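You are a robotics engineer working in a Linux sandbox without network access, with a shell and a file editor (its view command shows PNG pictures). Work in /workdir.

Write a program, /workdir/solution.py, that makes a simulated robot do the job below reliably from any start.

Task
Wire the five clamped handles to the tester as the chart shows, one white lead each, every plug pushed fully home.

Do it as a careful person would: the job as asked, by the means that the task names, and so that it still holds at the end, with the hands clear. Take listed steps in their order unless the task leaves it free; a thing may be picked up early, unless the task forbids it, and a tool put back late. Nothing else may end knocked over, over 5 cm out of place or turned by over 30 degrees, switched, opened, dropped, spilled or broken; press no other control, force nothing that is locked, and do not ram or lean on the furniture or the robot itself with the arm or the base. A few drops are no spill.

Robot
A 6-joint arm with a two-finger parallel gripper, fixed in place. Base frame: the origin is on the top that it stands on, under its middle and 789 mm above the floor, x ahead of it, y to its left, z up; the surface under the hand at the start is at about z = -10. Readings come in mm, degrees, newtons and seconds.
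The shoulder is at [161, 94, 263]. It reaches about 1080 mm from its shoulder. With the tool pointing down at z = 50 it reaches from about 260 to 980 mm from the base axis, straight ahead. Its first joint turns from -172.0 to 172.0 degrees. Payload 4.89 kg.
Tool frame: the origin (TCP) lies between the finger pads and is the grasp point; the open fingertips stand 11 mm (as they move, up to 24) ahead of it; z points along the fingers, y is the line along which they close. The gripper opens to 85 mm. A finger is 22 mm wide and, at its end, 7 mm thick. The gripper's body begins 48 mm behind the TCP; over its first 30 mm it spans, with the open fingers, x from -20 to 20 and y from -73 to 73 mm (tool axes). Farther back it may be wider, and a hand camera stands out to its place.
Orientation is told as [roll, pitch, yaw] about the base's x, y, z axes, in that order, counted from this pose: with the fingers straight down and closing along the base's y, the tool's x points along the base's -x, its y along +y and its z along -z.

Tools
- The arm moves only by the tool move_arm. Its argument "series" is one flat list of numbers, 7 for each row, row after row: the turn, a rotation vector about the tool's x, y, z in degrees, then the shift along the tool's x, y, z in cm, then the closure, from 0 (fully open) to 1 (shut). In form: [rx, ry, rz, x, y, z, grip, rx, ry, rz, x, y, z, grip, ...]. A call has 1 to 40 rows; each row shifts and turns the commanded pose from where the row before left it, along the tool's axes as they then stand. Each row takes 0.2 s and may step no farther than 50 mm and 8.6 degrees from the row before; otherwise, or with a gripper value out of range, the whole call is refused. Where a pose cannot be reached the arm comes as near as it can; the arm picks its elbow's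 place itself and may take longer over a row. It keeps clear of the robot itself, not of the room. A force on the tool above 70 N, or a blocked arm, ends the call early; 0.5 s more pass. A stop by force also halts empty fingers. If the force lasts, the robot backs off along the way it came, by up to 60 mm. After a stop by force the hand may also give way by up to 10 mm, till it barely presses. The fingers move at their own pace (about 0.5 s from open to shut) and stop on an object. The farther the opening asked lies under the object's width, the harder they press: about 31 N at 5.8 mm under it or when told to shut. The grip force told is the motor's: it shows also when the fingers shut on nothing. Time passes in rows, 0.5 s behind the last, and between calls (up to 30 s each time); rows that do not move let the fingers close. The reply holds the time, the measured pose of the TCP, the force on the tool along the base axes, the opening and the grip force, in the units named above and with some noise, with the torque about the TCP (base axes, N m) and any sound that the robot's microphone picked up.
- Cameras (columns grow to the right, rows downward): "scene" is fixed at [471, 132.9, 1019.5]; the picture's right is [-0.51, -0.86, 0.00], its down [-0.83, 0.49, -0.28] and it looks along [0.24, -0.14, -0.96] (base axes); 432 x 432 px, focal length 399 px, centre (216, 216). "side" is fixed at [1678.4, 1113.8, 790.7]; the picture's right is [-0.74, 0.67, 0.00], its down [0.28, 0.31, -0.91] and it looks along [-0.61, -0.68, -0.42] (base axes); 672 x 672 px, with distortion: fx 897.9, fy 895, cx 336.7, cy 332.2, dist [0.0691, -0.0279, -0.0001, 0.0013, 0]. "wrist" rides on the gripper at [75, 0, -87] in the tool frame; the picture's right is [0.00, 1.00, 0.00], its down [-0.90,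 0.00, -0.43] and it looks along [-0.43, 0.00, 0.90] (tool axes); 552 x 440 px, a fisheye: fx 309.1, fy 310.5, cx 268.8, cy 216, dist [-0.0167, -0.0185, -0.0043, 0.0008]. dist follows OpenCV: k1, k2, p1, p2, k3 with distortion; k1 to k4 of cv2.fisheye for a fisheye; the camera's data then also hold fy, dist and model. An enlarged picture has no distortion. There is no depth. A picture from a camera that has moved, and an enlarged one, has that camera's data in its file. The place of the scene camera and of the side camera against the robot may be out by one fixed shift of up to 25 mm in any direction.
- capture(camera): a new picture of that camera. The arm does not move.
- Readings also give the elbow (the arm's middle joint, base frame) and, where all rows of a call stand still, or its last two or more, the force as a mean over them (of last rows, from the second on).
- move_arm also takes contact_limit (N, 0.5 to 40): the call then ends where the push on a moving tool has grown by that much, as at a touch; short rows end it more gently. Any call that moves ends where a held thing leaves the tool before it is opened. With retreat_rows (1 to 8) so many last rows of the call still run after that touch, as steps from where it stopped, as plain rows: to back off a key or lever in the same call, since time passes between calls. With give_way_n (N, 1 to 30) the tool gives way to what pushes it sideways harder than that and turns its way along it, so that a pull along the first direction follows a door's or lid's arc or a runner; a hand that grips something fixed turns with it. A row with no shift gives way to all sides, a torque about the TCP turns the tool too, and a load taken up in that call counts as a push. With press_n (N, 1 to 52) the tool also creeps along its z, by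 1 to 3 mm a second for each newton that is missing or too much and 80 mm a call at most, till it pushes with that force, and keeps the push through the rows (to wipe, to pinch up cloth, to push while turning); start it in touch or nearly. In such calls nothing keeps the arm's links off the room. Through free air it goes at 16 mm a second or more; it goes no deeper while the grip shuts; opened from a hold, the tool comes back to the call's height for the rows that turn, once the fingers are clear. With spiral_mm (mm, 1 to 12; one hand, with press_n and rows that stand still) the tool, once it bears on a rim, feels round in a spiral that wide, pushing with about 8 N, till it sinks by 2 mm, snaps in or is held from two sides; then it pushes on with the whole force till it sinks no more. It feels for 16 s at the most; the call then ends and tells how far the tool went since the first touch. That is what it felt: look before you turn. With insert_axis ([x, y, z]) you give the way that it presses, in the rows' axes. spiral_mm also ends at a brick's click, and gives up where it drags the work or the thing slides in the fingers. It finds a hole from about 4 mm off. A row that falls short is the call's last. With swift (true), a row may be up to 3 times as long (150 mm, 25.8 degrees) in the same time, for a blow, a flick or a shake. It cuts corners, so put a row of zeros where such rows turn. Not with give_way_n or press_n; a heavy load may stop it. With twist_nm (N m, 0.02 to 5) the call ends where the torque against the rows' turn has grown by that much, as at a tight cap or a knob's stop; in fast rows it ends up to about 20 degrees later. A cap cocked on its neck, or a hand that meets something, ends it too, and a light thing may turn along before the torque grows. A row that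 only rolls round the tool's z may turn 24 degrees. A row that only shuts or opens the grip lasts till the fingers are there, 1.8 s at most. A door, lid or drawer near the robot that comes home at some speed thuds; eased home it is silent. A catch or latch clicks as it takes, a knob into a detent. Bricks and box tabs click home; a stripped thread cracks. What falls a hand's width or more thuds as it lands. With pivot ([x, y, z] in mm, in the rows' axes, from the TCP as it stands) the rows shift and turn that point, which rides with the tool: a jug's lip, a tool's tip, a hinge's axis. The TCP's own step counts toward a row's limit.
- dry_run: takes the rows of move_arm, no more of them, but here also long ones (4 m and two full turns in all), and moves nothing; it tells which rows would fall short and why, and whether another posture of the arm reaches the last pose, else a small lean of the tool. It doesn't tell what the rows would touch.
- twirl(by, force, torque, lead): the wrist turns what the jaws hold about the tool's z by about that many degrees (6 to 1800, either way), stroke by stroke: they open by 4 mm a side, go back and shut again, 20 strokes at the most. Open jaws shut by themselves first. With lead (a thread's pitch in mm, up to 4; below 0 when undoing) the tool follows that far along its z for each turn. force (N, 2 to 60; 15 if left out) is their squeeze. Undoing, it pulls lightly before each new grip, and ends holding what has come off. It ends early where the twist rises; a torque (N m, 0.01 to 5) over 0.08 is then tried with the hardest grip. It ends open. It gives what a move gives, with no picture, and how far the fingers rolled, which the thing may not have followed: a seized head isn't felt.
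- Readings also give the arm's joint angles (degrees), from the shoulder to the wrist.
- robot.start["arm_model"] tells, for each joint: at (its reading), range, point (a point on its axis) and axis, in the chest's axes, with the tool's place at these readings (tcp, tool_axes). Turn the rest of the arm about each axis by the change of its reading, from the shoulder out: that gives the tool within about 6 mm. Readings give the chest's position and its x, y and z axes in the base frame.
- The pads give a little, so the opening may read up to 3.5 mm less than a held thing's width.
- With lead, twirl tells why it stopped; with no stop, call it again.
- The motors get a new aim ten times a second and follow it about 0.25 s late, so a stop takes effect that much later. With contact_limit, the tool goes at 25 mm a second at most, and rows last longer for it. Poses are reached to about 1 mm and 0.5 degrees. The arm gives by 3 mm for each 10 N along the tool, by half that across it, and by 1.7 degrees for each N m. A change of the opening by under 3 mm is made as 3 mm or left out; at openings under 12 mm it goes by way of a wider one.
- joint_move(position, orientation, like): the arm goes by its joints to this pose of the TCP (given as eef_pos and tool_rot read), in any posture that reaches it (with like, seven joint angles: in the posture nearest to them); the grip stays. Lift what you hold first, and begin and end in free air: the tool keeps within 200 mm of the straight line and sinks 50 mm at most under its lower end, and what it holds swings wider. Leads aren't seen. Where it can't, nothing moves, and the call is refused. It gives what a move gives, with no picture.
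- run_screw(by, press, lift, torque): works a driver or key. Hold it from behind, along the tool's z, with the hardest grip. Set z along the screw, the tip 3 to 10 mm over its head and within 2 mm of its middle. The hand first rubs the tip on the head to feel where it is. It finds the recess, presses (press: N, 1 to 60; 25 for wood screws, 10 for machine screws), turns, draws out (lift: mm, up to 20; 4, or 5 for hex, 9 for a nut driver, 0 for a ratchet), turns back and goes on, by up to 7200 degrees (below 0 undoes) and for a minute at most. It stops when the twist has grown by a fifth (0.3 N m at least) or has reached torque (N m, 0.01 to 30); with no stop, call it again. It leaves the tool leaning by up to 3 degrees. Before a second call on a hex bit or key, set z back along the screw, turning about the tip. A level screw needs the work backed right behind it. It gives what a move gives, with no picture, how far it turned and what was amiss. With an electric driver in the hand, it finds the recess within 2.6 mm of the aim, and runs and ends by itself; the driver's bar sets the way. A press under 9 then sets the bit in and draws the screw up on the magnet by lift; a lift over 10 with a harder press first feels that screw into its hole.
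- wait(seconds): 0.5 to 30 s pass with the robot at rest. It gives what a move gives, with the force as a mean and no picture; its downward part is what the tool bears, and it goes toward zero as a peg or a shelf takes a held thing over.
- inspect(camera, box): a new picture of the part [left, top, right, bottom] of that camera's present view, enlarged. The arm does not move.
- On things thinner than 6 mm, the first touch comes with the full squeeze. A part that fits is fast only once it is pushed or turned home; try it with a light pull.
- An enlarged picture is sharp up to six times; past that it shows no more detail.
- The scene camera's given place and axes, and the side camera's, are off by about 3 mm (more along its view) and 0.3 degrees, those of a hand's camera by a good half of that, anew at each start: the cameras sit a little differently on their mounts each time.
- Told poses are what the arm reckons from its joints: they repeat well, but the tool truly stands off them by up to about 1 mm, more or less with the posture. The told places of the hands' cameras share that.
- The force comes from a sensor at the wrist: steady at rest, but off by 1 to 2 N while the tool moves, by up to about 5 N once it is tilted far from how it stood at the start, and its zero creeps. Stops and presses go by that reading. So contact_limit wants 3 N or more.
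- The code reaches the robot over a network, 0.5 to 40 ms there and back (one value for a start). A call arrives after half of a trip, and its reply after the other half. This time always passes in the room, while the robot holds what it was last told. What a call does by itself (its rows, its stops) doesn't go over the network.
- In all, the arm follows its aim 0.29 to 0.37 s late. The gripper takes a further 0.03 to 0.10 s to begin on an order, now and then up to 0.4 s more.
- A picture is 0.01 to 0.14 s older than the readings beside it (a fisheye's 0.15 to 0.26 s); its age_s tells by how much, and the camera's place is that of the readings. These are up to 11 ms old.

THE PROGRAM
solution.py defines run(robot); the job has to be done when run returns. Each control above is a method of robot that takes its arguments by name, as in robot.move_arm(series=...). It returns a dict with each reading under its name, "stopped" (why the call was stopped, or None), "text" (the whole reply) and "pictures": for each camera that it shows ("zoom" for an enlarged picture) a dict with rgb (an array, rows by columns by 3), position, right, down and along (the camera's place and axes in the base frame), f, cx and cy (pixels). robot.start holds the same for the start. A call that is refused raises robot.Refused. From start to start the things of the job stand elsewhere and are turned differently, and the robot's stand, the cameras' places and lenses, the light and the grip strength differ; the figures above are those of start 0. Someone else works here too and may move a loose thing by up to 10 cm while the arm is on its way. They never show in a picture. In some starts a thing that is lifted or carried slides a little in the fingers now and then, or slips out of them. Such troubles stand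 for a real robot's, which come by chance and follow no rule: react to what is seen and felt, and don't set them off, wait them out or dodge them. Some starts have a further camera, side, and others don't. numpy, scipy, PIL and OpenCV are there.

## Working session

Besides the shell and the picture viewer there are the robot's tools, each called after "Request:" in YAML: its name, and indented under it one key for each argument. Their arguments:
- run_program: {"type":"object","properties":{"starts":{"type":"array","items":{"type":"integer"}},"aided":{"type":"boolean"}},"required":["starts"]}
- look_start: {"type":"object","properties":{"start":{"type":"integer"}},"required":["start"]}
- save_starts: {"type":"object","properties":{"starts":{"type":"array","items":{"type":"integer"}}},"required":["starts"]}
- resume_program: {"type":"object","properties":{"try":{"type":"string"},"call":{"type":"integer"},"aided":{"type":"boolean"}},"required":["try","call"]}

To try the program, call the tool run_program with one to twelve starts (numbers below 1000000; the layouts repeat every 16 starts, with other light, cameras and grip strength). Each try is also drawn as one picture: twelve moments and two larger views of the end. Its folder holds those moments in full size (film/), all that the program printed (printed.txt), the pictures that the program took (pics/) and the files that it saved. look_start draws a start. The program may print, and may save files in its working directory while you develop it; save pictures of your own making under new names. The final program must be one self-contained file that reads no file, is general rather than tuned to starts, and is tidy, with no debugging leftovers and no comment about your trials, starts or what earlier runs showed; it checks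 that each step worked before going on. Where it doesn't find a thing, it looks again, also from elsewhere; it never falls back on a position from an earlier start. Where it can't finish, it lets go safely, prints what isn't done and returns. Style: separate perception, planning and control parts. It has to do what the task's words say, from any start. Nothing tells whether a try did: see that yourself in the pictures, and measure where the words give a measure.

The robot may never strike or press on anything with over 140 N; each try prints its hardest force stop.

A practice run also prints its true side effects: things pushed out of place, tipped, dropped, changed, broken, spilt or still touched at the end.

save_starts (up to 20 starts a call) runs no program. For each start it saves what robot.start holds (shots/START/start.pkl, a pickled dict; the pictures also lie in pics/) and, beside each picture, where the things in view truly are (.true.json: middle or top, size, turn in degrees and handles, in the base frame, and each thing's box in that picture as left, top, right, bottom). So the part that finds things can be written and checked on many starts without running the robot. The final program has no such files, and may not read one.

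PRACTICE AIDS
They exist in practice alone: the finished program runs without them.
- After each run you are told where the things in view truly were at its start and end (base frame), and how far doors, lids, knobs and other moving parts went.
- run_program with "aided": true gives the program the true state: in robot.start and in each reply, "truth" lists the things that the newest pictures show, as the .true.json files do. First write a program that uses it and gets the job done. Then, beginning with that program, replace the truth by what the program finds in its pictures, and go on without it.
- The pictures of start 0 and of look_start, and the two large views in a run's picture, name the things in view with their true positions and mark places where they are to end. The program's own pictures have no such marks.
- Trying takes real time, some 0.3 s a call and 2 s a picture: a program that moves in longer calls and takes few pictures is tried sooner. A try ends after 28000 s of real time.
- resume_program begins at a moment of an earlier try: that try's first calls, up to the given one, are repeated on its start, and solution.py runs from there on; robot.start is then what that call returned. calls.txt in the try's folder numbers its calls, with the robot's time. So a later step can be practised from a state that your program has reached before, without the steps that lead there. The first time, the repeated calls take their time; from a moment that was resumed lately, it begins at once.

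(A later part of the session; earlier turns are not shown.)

View /workdir/v/a.png

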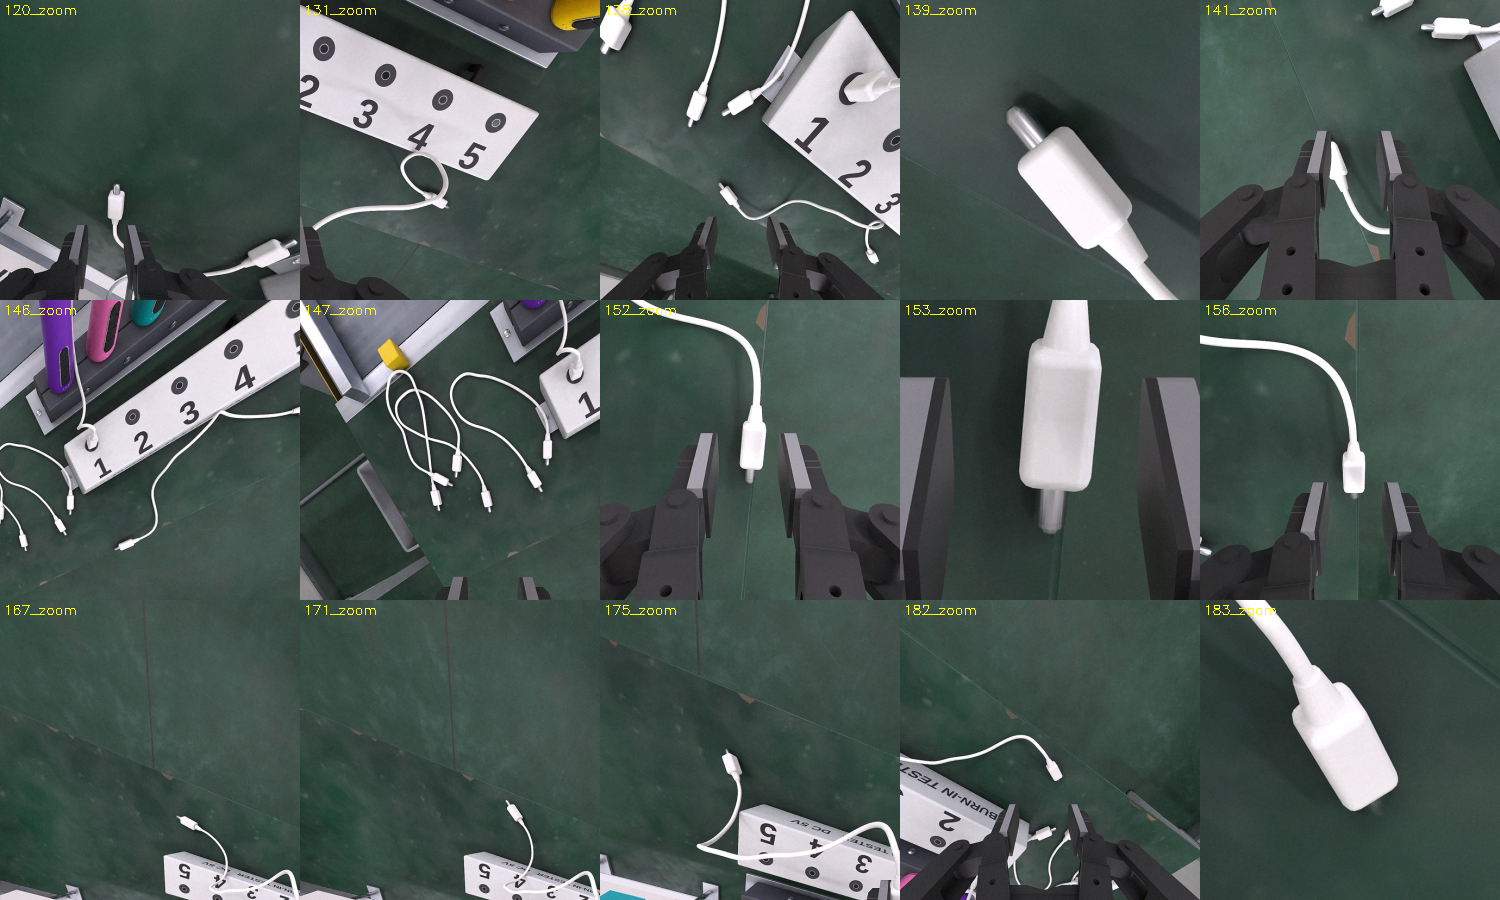

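```bash
cd /workdir && cmp solution.py /tmp/final_c.py
```

```text
(no output)
```

Request:
run_program:
  starts: [109,59,126,127,128,129,4242,31339,77784,123460,654325,999990]

```text
start 109: the program ran to its end; ended at 867 s after 404 calls; force stops 0; side effects: none; picture: runs/050_start109/film.png
truly, at the start (base frame, mm): white lead middle [1038.0, -185.0, -2.0]; white plug middle [1057.0, -61.0, 0.0], turned 171.0 degrees; white plug middle [1026.0, -106.0, 1.0], turned -172.0 degrees; white lead middle [986.0, -191.0, -1.0]; white plug middle [1002.0, -78.0, 1.0], turned 180.0 degrees; white plug middle [911.0, -108.0, 0.0], turned -135.0 degrees; white lead middle [869.0, -125.0, -3.0]; white plug middle [866.0, -11.0, 0.0], turned -179.0 degrees; white plug middle [820.0, -37.0, 0.0], turned -146.0 degrees; white lead middle [464.0, -97.0, 4.0]; white plug middle [518.0, 18.0, 0.0], turned -168.0 degrees; white plug middle [451.0, -32.0, 0.0], turned 146.0 degrees; white lead middle [401.0, -110.0, -3.0]; white plug middle [395.0, 6.0, 0.0], turned -177.0 degrees; white plug middle [359.0, -23.0, 0.0], turned -150.0 degrees; finished handle number eleven minus button middle [161.0, -401.0, 28.0], slid to -0.0 (shut 0.0, open 1.0)
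truly, at the end (base frame, mm): white lead middle [579.0, -198.0, 135.0]; white plug middle [637.0, -224.0, 187.0], turned -97.0 degrees; white plug middle [530.0, -108.0, 56.0], turned -17.0 degrees; white lead middle [516.0, -157.0, 137.0]; white plug middle [589.0, -116.0, 56.0], turned 163.0 degrees; white plug middle [518.0, -209.0, 187.0], turned -167.0 degrees; white lead middle [668.0, -199.0, 166.0]; white plug middle [756.0, -239.0, 187.0], turned -96.0 degrees; white plug middle [649.0, -123.0, 56.0], turned 163.0 degrees; white lead middle [753.0, -200.0, 157.0]; white plug middle [768.0, -137.0, 56.0], turned 163.0 degrees; white plug middle [697.0, -231.0, 187.0], turned -6.0 degrees; white lead middle [612.0, -146.0, 129.0]; white plug middle [578.0, -216.0, 187.0], turned -6.0 degrees; white plug middle [709.0, -130.0, 56.0], turned 164.0 degrees
truly, parts that move: finished handle number eleven minus button slides from 0 (shut) to 1 (open) mm: -0 at the start, -0 to -0 on the way, -0 at the end; finished handle number eleven power button slides from 0 (shut) to 1 (open) mm: -0 at the start, -0 to -0 on the way, -0 at the end; finished handle number eleven mode button slides from 0 (shut) to 1 (open) mm: -0 at the start, -0 to -0 on the way, -0 at the end; finished handle number eleven plus button slides from 0 (shut) to 1 (open) mm: -0 at the start, -0 to -0 on the way, -0 at the end
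Port 1 is wired.
Port 2 is wired.
Port 3 is wired.
Port 4 is wired.
Port 5 is wired.

start 59: the program ran to its end; ended at 1058 s after 513 calls; force stops 0; side effects: none; picture: runs/050_start59/film.png
truly, at the start (base frame, mm): white lead middle [758.0, -653.0, -4.0]; white plug middle [858.0, -641.0, -1.0], turned 115.0 degrees; white plug middle [835.0, -556.0, -1.0], turned 125.0 degrees; white lead middle [677.0, -627.0, -4.0]; white plug middle [739.0, -603.0, -1.0], turned 137.0 degrees; white plug middle [777.0, -530.0, -1.0], turned 122.0 degrees; white lead middle [634.0, -605.0, -3.0]; white plug middle [685.0, -558.0, -1.0], turned 143.0 degrees; white plug middle [731.0, -513.0, -1.0], turned 121.0 degrees; white lead middle [314.0, -291.0, -4.0]; white plug middle [362.0, -181.0, -1.0], turned 139.0 degrees; white plug middle [381.0, -248.0, -1.0], turned 173.0 degrees; white lead middle [183.0, -347.0, -4.0]; white plug middle [276.0, -275.0, -1.0], turned 129.0 degrees; white plug middle [212.0, -251.0, -1.0], turned 162.0 degrees; finished handle number eleven minus button middle [-84.0, -413.0, 24.0], slid to -0.0 (shut 0.0, open 1.0)
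truly, at the end (base frame, mm): white lead middle [425.0, -432.0, 170.0]; white plug middle [411.0, -523.0, 186.0], turned 51.0 degrees; white plug middle [384.0, -369.0, 55.0], turned 130.0 degrees; white lead middle [341.0, -383.0, 149.0]; white plug middle [319.0, -447.0, 186.0], turned -19.0 degrees; white plug middle [430.0, -407.0, 55.0], turned 130.0 degrees; white lead middle [481.0, -489.0, 193.0]; white plug middle [504.0, -600.0, 186.0], turned 51.0 degrees; white plug middle [477.0, -445.0, 55.0], turned 130.0 degrees; white lead middle [424.0, -464.0, 140.0]; white plug middle [523.0, -483.0, 55.0], turned 130.0 degrees; white plug middle [366.0, -485.0, 186.0], turned 141.0 degrees; white lead middle [480.0, -510.0, 130.0]; white plug middle [458.0, -562.0, 186.0], turned -40.0 degrees; white plug middle [569.0, -521.0, 55.0], turned 130.0 degrees
truly, parts that move: finished handle number eleven minus button slides from 0 (shut) to 1 (open) mm: -0 at the start, -0 to -0 on the way, -0 at the end; finished handle number eleven power button slides from 0 (shut) to 1 (open) mm: -0 at the start, -0 to -0 on the way, -0 at the end; finished handle number eleven plus button slides from 0 (shut) to 1 (open) mm: -0 at the start, -0 to -0 on the way, -0 at the end
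Port 1 is wired.
Port 2 is wired.
Port 3 is wired.
Port 4 is wired.
Port 5 is wired.

start 126: the program ran to its end; ended at 863 s after 389 calls; force stops 0; side effects: none; picture: runs/050_start126/film.png
truly, at the start (base frame, mm): white lead middle [660.0, -788.0, -3.0]; white plug middle [744.0, -727.0, 0.0], turned 124.0 degrees; white plug middle [724.0, -700.0, 0.0], turned 144.0 degrees; white lead middle [522.0, -765.0, -4.0]; white plug middle [653.0, -728.0, 0.0], turned 93.0 degrees; white plug middle [575.0, -736.0, 0.0], turned 98.0 degrees; white lead middle [574.0, -609.0, -3.0]; white plug middle [674.0, -552.0, 0.0], turned 143.0 degrees; white plug middle [581.0, -488.0, 0.0], turned 169.0 degrees; white lead middle [230.0, -357.0, -4.0]; white plug middle [281.0, -316.0, 0.0], turned 157.0 degrees; white plug middle [275.0, -245.0, 0.0], turned -168.0 degrees; white lead middle [161.0, -177.0, -3.0]; white plug middle [243.0, -242.0, 0.0], turned 56.0 degrees; white plug middle [279.0, -166.0, 0.0], turned 96.0 degrees; finished handle number eleven plus button middle [-136.0, -370.0, 28.0], slid to -0.0 (shut 0.0, open 1.0)
truly, at the end (base frame, mm): white lead middle [306.0, -446.0, 185.0]; white plug middle [338.0, -556.0, 187.0], turned -47.0 degrees; white plug middle [331.0, -399.0, 56.0], turned 122.0 degrees; white lead middle [293.0, -406.0, 150.0]; white plug middle [256.0, -468.0, 187.0], turned 63.0 degrees; white plug middle [372.0, -443.0, 56.0], turned 122.0 degrees; white lead middle [418.0, -579.0, 123.0]; white plug middle [379.0, -600.0, 187.0], turned 134.0 degrees; white plug middle [494.0, -575.0, 56.0], turned 123.0 degrees; white lead middle [382.0, -540.0, 164.0]; white plug middle [420.0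, -644.0, 187.0], turned -137.0 degrees; white plug middle [412.0, -487.0, 56.0], turned 123.0 degrees; white lead middle [360.0, -485.0, 131.0]; white plug middle [297.0, -512.0, 187.0], turned -47.0 degrees; white plug middle [453.0, -531.0, 56.0], turned 123.0 degrees
truly, parts that move: finished handle number eleven plus button slides from 0 (shut) to 1 (open) mm: -0 at the start, -0 to -0 on the way, -0 at the end; finished handle number eleven power button slides from 0 (shut) to 1 (open) mm: -0 at the start, -0 to -0 on the way, -0 at the end; finished handle number eleven minus button slides from 0 (shut) to 1 (open) mm: -0 at the start, -0 to -0 on the way, -0 at the end
Port 1 is wired.
Port 2 is wired.
Port 3 is wired.
Port 4 is wired.
Port 5 is wired.

start 127: the program ran to its end; ended at 811 s after 404 calls; force stops 0; side effects: none; picture: runs/050_start127/film.png
truly, at the start (base frame, mm): white lead middle [991.0, -220.0, 1.0]; white plug middle [996.0, -103.0, 3.0], turned -161.0 degrees; white plug middle [976.0, -137.0, 4.0], turned 170.0 degrees; white lead middle [942.0, -142.0, 2.0]; white plug middle [978.0, -42.0, 3.0], turned 168.0 degrees; white plug middle [939.0, -33.0, 3.0], turned 170.0 degrees; white lead middle [875.0, -127.0, 0.0]; white plug middle [865.0, -4.0, 3.0], turned -138.0 degrees; white plug middle [809.0, -61.0, 3.0], turned -171.0 degrees; white lead middle [412.0, -83.0, 1.0]; white plug middle [458.0, 17.0, 3.0], turned 165.0 degrees; white plug middle [421.0, 22.0, 3.0], turned 165.0 degrees; white lead middle [347.0, -107.0, 0.0]; white plug middle [349.0, -2.0, 3.0], turned -171.0 degrees; white plug middle [309.0, -2.0, 3.0], turned -169.0 degrees
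truly, at the end (base frame, mm): white lead middle [558.0, -151.0, 164.0]; white plug middle [626.0, -227.0, 190.0], turned 174.0 degrees; white plug middle [519.0, -112.0, 59.0], turned 163.0 degrees; white lead middle [493.0, -141.0, 154.0]; white plug middle [507.0, -213.0, 190.0], turned 13.0 degrees; white plug middle [578.0, -119.0, 59.0], turned 163.0 degrees; white lead middle [659.0, -167.0, 192.0]; white plug middle [745.0, -242.0, 190.0], turned -7.0 degrees; white plug middle [638.0, -126.0, 59.0], turned 163.0 degrees; white lead middle [599.0, -156.0, 138.0]; white plug middle [698.0, -133.0, 59.0], turned -17.0 degrees; white plug middle [566.0, -220.0, 190.0], turned 174.0 degrees; white lead middle [732.0, -230.0, 140.0]; white plug middle [757.0, -141.0, 59.0], turned 163.0 degrees; white plug middle [685.0, -235.0, 190.0], turned -7.0 degrees
Port 1 is wired.
Port 2 is wired.
Port 3 is wired.
Port 4 is wired.
Port 5 is wired.

start 128: the program ran to its end; ended at 1048 s after 487 calls; force stops 0; side effects: none; picture: runs/050_start128/film.png
truly, at the start (base frame, mm): white lead middle [1054.0, 20.0, -7.0]; white plug middle [1013.0, 133.0, -3.0], turned -155.0 degrees; white plug middle [1017.0, 99.0, -3.0], turned -171.0 degrees; white lead middle [1015.0, -43.0, -7.0]; white plug middle [1001.0, 71.0, -3.0], turned -168.0 degrees; white plug middle [922.0, 8.0, -3.0], turned -111.0 degrees; white lead middle [919.0, 2.0, -5.0]; white plug middle [908.0, 120.0, -3.0], turned -151.0 degrees; white plug middle [836.0, 71.0, -3.0], turned -169.0 degrees; white lead middle [442.0, -88.0, -7.0]; white plug middle [467.0, 4.0, -3.0], turned -148.0 degrees; white plug middle [409.0, 10.0, -3.0], turned -174.0 degrees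; white lead middle [338.0, 11.0, -6.0]; white plug middle [452.0, 50.0, -3.0], turned 120.0 degrees; white plug middle [393.0, 82.0, -3.0], turned 135.0 degrees
truly, at the end (base frame, mm): white lead middle [576.0, -74.0, 181.0]; white plug middle [546.0, -26.0, 53.0], turned -6.0 degrees; white plug middle [672.0, -120.0, 184.0], turned 94.0 degrees; white lead middle [564.0, -44.0, 155.0]; white plug middle [552.0, -127.0, 184.0], turned 24.0 degrees; white plug middle [606.0, -22.0, 53.0], turned 174.0 degrees; white lead middle [709.0, -64.0, 153.0]; white plug middle [792.0, -113.0, 184.0], turned -176.0 degrees; white plug middle [666.0, -19.0, 53.0], turned 173.0 degrees; white lead middle [676.0, -74.0, 132.0]; white plug middle [612.0, -124.0, 184.0], turned -177.0 degrees; white plug middle [725.0, -15.0, 53.0], turned 173.0 degrees; white lead middle [737.0, -63.0, 129.0]; white plug middle [732.0, -116.0, 184.0], turned -86.0 degrees; white plug middle [785.0, -11.0, 53.0], turned 173.0 degrees
Port 1 is wired.
Port 2 is wired.
Port 3 is wired.
Port 4 is wired.
Port 5 is wired.

start 129: the program ran to its end; ended at 1030 s after 481 calls; force stops 0; side effects: none; picture: runs/050_start129/film.png
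truly, at the start (base frame, mm): white lead middle [681.0, -787.0, -3.0]; white plug middle [772.0, -755.0, 0.0], turned 138.0 degrees; white plug middle [762.0, -701.0, 0.0], turned 138.0 degrees; white lead middle [632.0, -687.0, -2.0]; white plug middle [741.0, -643.0, 0.0], turned 104.0 degrees; white plug middle [693.0, -612.0, 0.0], turned 123.0 degrees; white lead middle [568.0, -685.0, -1.0]; white plug middle [630.0, -632.0, 1.0], turned 118.0 degrees; white plug middle [658.0, -609.0, 0.0], turned 117.0 degrees; white lead middle [237.0, -373.0, -3.0]; white plug middle [323.0, -311.0, 0.0], turned 116.0 degrees; white plug middle [287.0, -303.0, 0.0], turned 149.0 degrees; white lead middle [107.0, -370.0, -4.0]; white plug middle [182.0, -323.0, 0.0], turned 147.0 degrees; white plug middle [174.0, -266.0, 0.0], turned 121.0 degrees
truly, at the end (base frame, mm): white lead middle [374.0, -485.0, 170.0]; white plug middle [350.0, -573.0, 187.0], turned 46.0 degrees; white plug middle [342.0, -416.0, 56.0], turned 123.0 degrees; white lead middle [333.0, -510.0, 151.0]; white plug middle [267.0, -485.0, 187.0], turned 63.0 degrees; white plug middle [383.0, -459.0, 56.0], turned 123.0 degrees; white lead middle [398.0, -555.0, 183.0]; white plug middle [431.0, -660.0, 187.0], turned -57.0 degrees; white plug middle [424.0, -503.0, 56.0], turned 123.0 degrees; white lead middle [359.0, -522.0, 129.0]; white plug middle [465.0, -547.0, 56.0], turned 123.0 degrees; white plug middle [308.0, -529.0, 187.0], turned 133.0 degrees; white lead middle [429.0, -578.0, 125.0]; white plug middle [390.0, -617.0, 187.0], turned -134.0 degrees; white plug middle [506.0, -591.0, 56.0], turned -9.0 degrees
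Port 1 is wired.
Trying again: the fingers came down on something.
Trying again: the fingers came down on something.
Port 2 is wired.
Port 3 is wired.
Port 4 is wired.
Port 5 is wired.

start 4242: the program ran to its end; ended at 1397 s after 662 calls; force stops 0; side effects: none; picture: runs/050_start4242/film.png
truly, at the start (base frame, mm): white lead middle [1007.0, -96.0, 4.0]; white plug middle [1020.0, -12.0, 7.0], turned -149.0 degrees; white plug middle [1040.0, 10.0, 3.0], turned 158.0 degrees; white lead middle [978.0, -71.0, -1.0]; white plug middle [970.0, 56.0, 3.0], turned 158.0 degrees; white plug middle [979.0, -16.0, 3.0], turned 136.0 degrees; white lead middle [890.0, -40.0, 0.0]; white plug middle [892.0, 71.0, 3.0], turned -178.0 degrees; white plug middle [859.0, 43.0, 3.0], turned 144.0 degrees; white lead middle [447.0, -66.0, 16.0]; white plug middle [487.0, 18.0, 3.0], turned -168.0 degrees; white plug middle [371.0, -18.0, 4.0], turned -154.0 degrees; white lead middle [411.0, 43.0, -1.0]; white plug middle [408.0, 132.0, 3.0], turned -164.0 degrees; white plug middle [348.0, 151.0, 3.0], turned -142.0 degrees; finished handle number eleven minus button middle [205.0, -305.0, 28.0], slid to -0.0 (shut 0.0, open 1.0)
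truly, at the end (base frame, mm): white lead middle [620.0, -40.0, 149.0]; white plug middle [554.0, 10.0, 58.0], turned -103.0 degrees; white plug middle [668.0, -99.0, 189.0], turned -4.0 degrees; white lead middle [581.0, -60.0, 149.0]; white plug middle [614.0, 7.0, 59.0], turned -104.0 degrees; white plug middle [549.0, -92.0, 189.0], turned 96.0 degrees; white lead middle [732.0, -51.0, 149.0]; white plug middle [788.0, -106.0, 189.0], turned 87.0 degrees; white plug middle [674.0, 3.0, 59.0], turned 166.0 degrees; white lead middle [690.0, -51.0, 145.0]; white plug middle [608.0, -96.0, 189.0], turned -94.0 degrees; white plug middle [734.0, -1.0, 58.0], turned -103.0 degrees; white lead middle [766.0, -84.0, 124.0]; white plug middle [794.0, -4.0, 58.0], turned -13.0 degrees; white plug middle [728.0, -102.0, 189.0], turned -94.0 degrees
truly, parts that move: finished handle number eleven minus button slides from 0 (shut) to 1 (open) mm: -0 at the start, -0 to -0 on the way, -0 at the end; finished handle number eleven power button slides from 0 (shut) to 1 (open) mm: -0 at the start, -0 to -0 on the way, -0 at the end; finished handle number eleven plus button slides from 0 (shut) to 1 (open) mm: -0 at the start, -0 to -0 on the way, -0 at the end
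Port 1 is wired.
Trying again: the plug did not snap home.
Trying again: a plug does not lie where it was expected.
Port 2 is wired.
Port 3 is wired.
Trying again: the plug did not snap home.
Port 4 is wired.
Port 5 is wired.

start 31339: the program ran to its end; ended at 883 s after 410 calls; force stops 0; side effects: none; picture: runs/050_start31339/film.png
truly, at the start (base frame, mm): white lead middle [757.0, -652.0, -4.0]; white plug middle [858.0, -641.0, -1.0], turned 114.0 degrees; white plug middle [835.0, -556.0, -1.0], turned 123.0 degrees; white lead middle [677.0, -627.0, -4.0]; white plug middle [739.0, -603.0, -1.0], turned 137.0 degrees; white plug middle [776.0, -531.0, -1.0], turned 124.0 degrees; white lead middle [634.0, -605.0, -3.0]; white plug middle [686.0, -558.0, -1.0], turned 143.0 degrees; white plug middle [730.0, -514.0, -1.0], turned 122.0 degrees; white lead middle [318.0, -292.0, -4.0]; white plug middle [362.0, -181.0, -1.0], turned 141.0 degrees; white plug middle [385.0, -245.0, -1.0], turned 171.0 degrees; white lead middle [183.0, -348.0, -4.0]; white plug middle [276.0, -275.0, -1.0], turned 130.0 degrees; white plug middle [212.0, -251.0, -1.0], turned 162.0 degrees
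truly, at the end (base frame, mm): white lead middle [393.0, -406.0, 185.0]; white plug middle [411.0, -524.0, 186.0], turned -39.0 degrees; white plug middle [384.0, -368.0, 55.0], turned 129.0 degrees; white lead middle [345.0, -378.0, 154.0]; white plug middle [319.0, -447.0, 186.0], turned -20.0 degrees; white plug middle [430.0, -407.0, 55.0], turned 130.0 degrees; white lead middle [479.0, -517.0, 148.0]; white plug middle [504.0, -600.0, 186.0], turned 141.0 degrees; white plug middle [476.0, -445.0, 55.0], turned 131.0 degrees; white lead middle [426.0, -463.0, 142.0]; white plug middle [523.0, -483.0, 55.0], turned 130.0 degrees; white plug middle [366.0, -485.0, 186.0], turned 141.0 degrees; white lead middle [479.0, -509.0, 131.0]; white plug middle [458.0, -561.0, 186.0], turned -39.0 degrees; white plug middle [569.0, -521.0, 55.0], turned 130.0 degrees
Port 1 is wired.
Port 2 is wired.
Port 3 is wired.
Port 4 is wired.
Port 5 is wired.

start 77784: the program ran to its end; ended at 1813 s after 850 calls; force stops 0; side effects: none; picture: runs/050_start77784/film.png
truly, at the start (base frame, mm): white lead middle [660.0, -800.0, -5.0]; white plug middle [755.0, -749.0, -2.0], turned 129.0 degrees; white plug middle [730.0, -718.0, -2.0], turned 129.0 degrees; white lead middle [561.0, -809.0, -5.0]; white plug middle [658.0, -714.0, -2.0], turned 124.0 degrees; white plug middle [599.0, -777.0, -2.0], turned 128.0 degrees; white lead middle [529.0, -674.0, -5.0]; white plug middle [605.0, -590.0, -2.0], turned 125.0 degrees; white plug middle [607.0, -639.0, -2.0], turned 155.0 degrees; white lead middle [253.0, -375.0, -6.0]; white plug middle [354.0, -302.0, -2.0], turned 142.0 degrees; white plug middle [295.0, -295.0, -2.0], turned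 134.0 degrees; white lead middle [156.0, -232.0, -5.0]; white plug middle [274.0, -240.0, -2.0], turned 111.0 degrees; white plug middle [226.0, -140.0, -2.0], turned 94.0 degrees
truly, at the end (base frame, mm): white lead middle [334.0, -476.0, 164.0]; white plug middle [327.0, -585.0, 185.0], turned -140.0 degrees; white plug middle [326.0, -428.0, 54.0], turned 120.0 degrees; white lead middle [273.0, -496.0, 122.0]; white plug middle [365.0, -474.0, 54.0], turned 120.0 degrees; white plug middle [249.0, -494.0, 185.0], turned 60.0 degrees; white lead middle [424.0, -585.0, 149.0]; white plug middle [404.0, -520.0, 54.0], turned 118.0 degrees; white plug middle [405.0, -677.0, 185.0], turned 121.0 degrees; white lead middle [364.0, -521.0, 122.0]; white plug middle [288.0, -540.0, 185.0], turned -49.0 degrees; white plug middle [443.0, -565.0, 54.0], turned 120.0 degrees; white lead middle [409.0, -635.0, 118.0]; white plug middle [366.0, -631.0, 185.0], turned 102.0 degrees; white plug middle [482.0, -611.0, 54.0], turned 30.0 degrees
Port 1 is wired.
Port 2 is wired.
Trying again: a cord lies under the plug.
Trying again: a cord lies under the plug.
Trying again: a cord lies under the plug.
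Trying again: the plug did not snap home.
Trying again: the plug does not stay as it is laid.
Port 3 is wired.
Port 4 is wired.
Port 5 is wired.

start 123460: the program ran to its end; ended at 999 s after 435 calls; force stops 0; side effects: none; picture: runs/050_start123460/film.png
truly, at the start (base frame, mm): white lead middle [1044.0, -82.0, 3.0]; white plug middle [1075.0, 23.0, 6.0], turned 172.0 degrees; white plug middle [1036.0, 24.0, 6.0], turned 174.0 degrees; white lead middle [1002.0, -67.0, 3.0]; white plug middle [994.0, 40.0, 6.0], turned -170.0 degrees; white plug middle [956.0, 30.0, 6.0], turned -164.0 degrees; white lead middle [853.0, -46.0, 2.0]; white plug middle [867.0, 40.0, 6.0], turned 151.0 degrees; white plug middle [867.0, 61.0, 6.0], turned 134.0 degrees; white lead middle [416.0, -65.0, 2.0]; white plug middle [457.0, -4.0, 6.0], turned -135.0 degrees; white plug middle [407.0, 59.0, 6.0], turned -173.0 degrees; white lead middle [351.0, -205.0, 2.0]; white plug middle [431.0, -144.0, 6.0], turned 107.0 degrees; white plug middle [331.0, -85.0, 6.0], turned -180.0 degrees; finished handle number eleven minus button middle [228.0, -397.0, 35.0], slid to -0.0 (shut 0.0, open 1.0)
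truly, at the end (base frame, mm): white lead middle [568.0, -101.0, 189.0]; white plug middle [671.0, -150.0, 193.0], turned 2.0 degrees; white plug middle [548.0, -52.0, 62.0], turned 173.0 degrees; white lead middle [616.0, -91.0, 192.0]; white plug middle [551.0, -154.0, 193.0], turned -158.0 degrees; white plug middle [608.0, -50.0, 62.0], turned 81.0 degrees; white lead middle [745.0, -89.0, 157.0]; white plug middle [791.0, -146.0, 193.0], turned -178.0 degrees; white plug middle [668.0, -48.0, 62.0], turned 82.0 degrees; white lead middle [693.0, -117.0, 179.0]; white plug middle [612.0, -152.0, 193.0], turned -178.0 degrees; white plug middle [728.0, -46.0, 62.0], turned 173.0 degrees; white lead middle [719.0, -93.0, 135.0]; white plug middle [731.0, -148.0, 193.0], turned -88.0 degrees; white plug middle [788.0, -44.0, 62.0], turned 82.0 degrees
truly, parts that move: finished handle number eleven minus button slides from 0 (shut) to 1 (open) mm: -0 at the start, -0 to -0 on the way, -0 at the end; finished handle number eleven power button slides from 0 (shut) to 1 (open) mm: -0 at the start, -0 to -0 on the way, -0 at the end; finished handle number eleven plus button slides from 0 (shut) to 1 (open) mm: -0 at the start, -0 to -0 on the way, -0 at the end
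Port 1 is wired.
Port 2 is wired.
Port 3 is wired.
Port 4 is wired.
Port 5 is wired.

start 654325: the program ran to its end; ended at 1114 s after 494 calls; force stops 0; side effects: none; picture: runs/050_start654325/film.png
truly, at the start (base frame, mm): white lead middle [1058.0, -142.0, -7.0]; white plug middle [1076.0, -38.0, -3.0], turned 162.0 degrees; white plug middle [1045.0, -36.0, -3.0], turned -173.0 degrees; white lead middle [971.0, -193.0, -7.0]; white plug middle [1012.0, -133.0, -3.0], turned 169.0 degrees; white plug middle [982.0, -75.0, -3.0], turned -168.0 degrees; white lead middle [866.0, -17.0, -5.0]; white plug middle [802.0, 48.0, -3.0], turned -153.0 degrees; white plug middle [785.0, 48.0, -3.0], turned -174.0 degrees; white lead middle [428.0, -134.0, -6.0]; white plug middle [447.0, -43.0, -3.0], turned -168.0 degrees; white plug middle [489.0, -54.0, -3.0], turned 150.0 degrees; white lead middle [320.0, -159.0, -7.0]; white plug middle [375.0, -86.0, -3.0], turned 148.0 degrees; white plug middle [318.0, -35.0, -3.0], turned 147.0 degrees
truly, at the end (base frame, mm): white lead middle [650.0, -123.0, 141.0]; white plug middle [665.0, -190.0, 184.0], turned 177.0 degrees; white plug middle [553.0, -80.0, 53.0], turned 76.0 degrees; white lead middle [538.0, -128.0, 119.0]; white plug middle [545.0, -182.0, 184.0], turned -74.0 degrees; white plug middle [612.0, -84.0, 52.0], turned 166.0 degrees; white lead middle [763.0, -115.0, 133.0]; white plug middle [792.0, -97.0, 53.0], turned -104.0 degrees; white plug middle [725.0, -194.0, 183.0], turned 177.0 degrees; white lead middle [720.0, -146.0, 158.0]; white plug middle [785.0, -197.0, 184.0], turned 86.0 degrees; white plug middle [672.0, -89.0, 53.0], turned 166.0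 degrees; white lead middle [675.0, -175.0, 131.0]; white plug middle [605.0, -185.0, 184.0], turned 87.0 degrees; white plug middle [732.0, -92.0, 53.0], turned 167.0 degrees
Port 1 is wired.
Port 2 is wired.
Port 3 is wired.
Port 4 is wired.
Port 5 is wired.

start 999990: the program ran to its end; ended at 889 s after 414 calls; force stops 0; side effects: none; picture: runs/050_start999990/film.png
truly, at the start (base frame, mm): white lead middle [675.0, -760.0, -7.0]; white plug middle [770.0, -737.0, -3.0], turned 144.0 degrees; white plug middle [733.0, -647.0, -3.0], turned 117.0 degrees; white lead middle [565.0, -800.0, -7.0]; white plug middle [608.0, -750.0, -3.0], turned 167.0 degrees; white plug middle [609.0, -717.0, -3.0], turned 151.0 degrees; white lead middle [584.0, -588.0, -6.0]; white plug middle [681.0, -547.0, -3.0], turned 98.0 degrees; white plug middle [656.0, -521.0, -3.0], turned 96.0 degrees; white lead middle [188.0, -388.0, -7.0]; white plug middle [279.0, -371.0, -3.0], turned 143.0 degrees; white plug middle [276.0, -302.0, -3.0], turned 116.0 degrees; white lead middle [144.0, -204.0, -7.0]; white plug middle [221.0, -265.0, -3.0], turned 108.0 degrees; white plug middle [267.0, -159.0, -3.0], turned 89.0 degrees; finished handle number eleven minus button middle [-127.0, -393.0, 21.0], slid to -0.0 (shut 0.0, open 1.0)
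truly, at the end (base frame, mm): white lead middle [341.0, -477.0, 147.0]; white plug middle [353.0, -560.0, 184.0], turned 134.0 degrees; white plug middle [343.0, -403.0, 53.0], turned 124.0 degrees; white lead middle [292.0, -421.0, 130.0]; white plug middle [270.0, -473.0, 184.0], turned -26.0 degrees; white plug middle [385.0, -446.0, 53.0], turned 124.0 degrees; white lead middle [424.0, -566.0, 144.0]; white plug middle [436.0, -647.0, 184.0], turned 135.0 degrees; white plug middle [426.0, -490.0, 53.0], turned 123.0 degrees; white lead middle [358.0, -488.0, 140.0]; white plug middle [311.0, -516.0, 184.0], turned 130.0 degrees; white plug middle [468.0, -533.0, 53.0], turned 124.0 degrees; white lead middle [432.0, -545.0, 143.0]; white plug middle [394.0, -603.0, 184.0], turned -42.0 degrees; white plug middle [509.0, -576.0, 53.0], turned 124.0 degrees
truly, parts that move: finished handle number eleven minus button slides from 0 (shut) to 1 (open) mm: -0 at the start, -0 to -0 on the way, -0 at the end; finished handle number eleven power button slides from 0 (shut) to 1 (open) mm: -0 at the start, -0 to -0 on the way, -0 at the end; finished handle number eleven plus button slides from 0 (shut) to 1 (open) mm: -0 at the start, -0 to -0 on the way, -0 at the end
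Port 1 is wired.
Port 2 is wired.
Port 3 is wired.
Port 4 is wired.
Port 5 is wired.
```

```bash
cd /workdir && cmp solution.py /tmp/final_c.py && echo same && python3 -m py_compile solution.py && echo compiles && wc -l solution.py && grep -nE "open\(|imwrite|imread|pickle|truth" solution.py | head
```

```text
same
compiles
1850 solution.py
```

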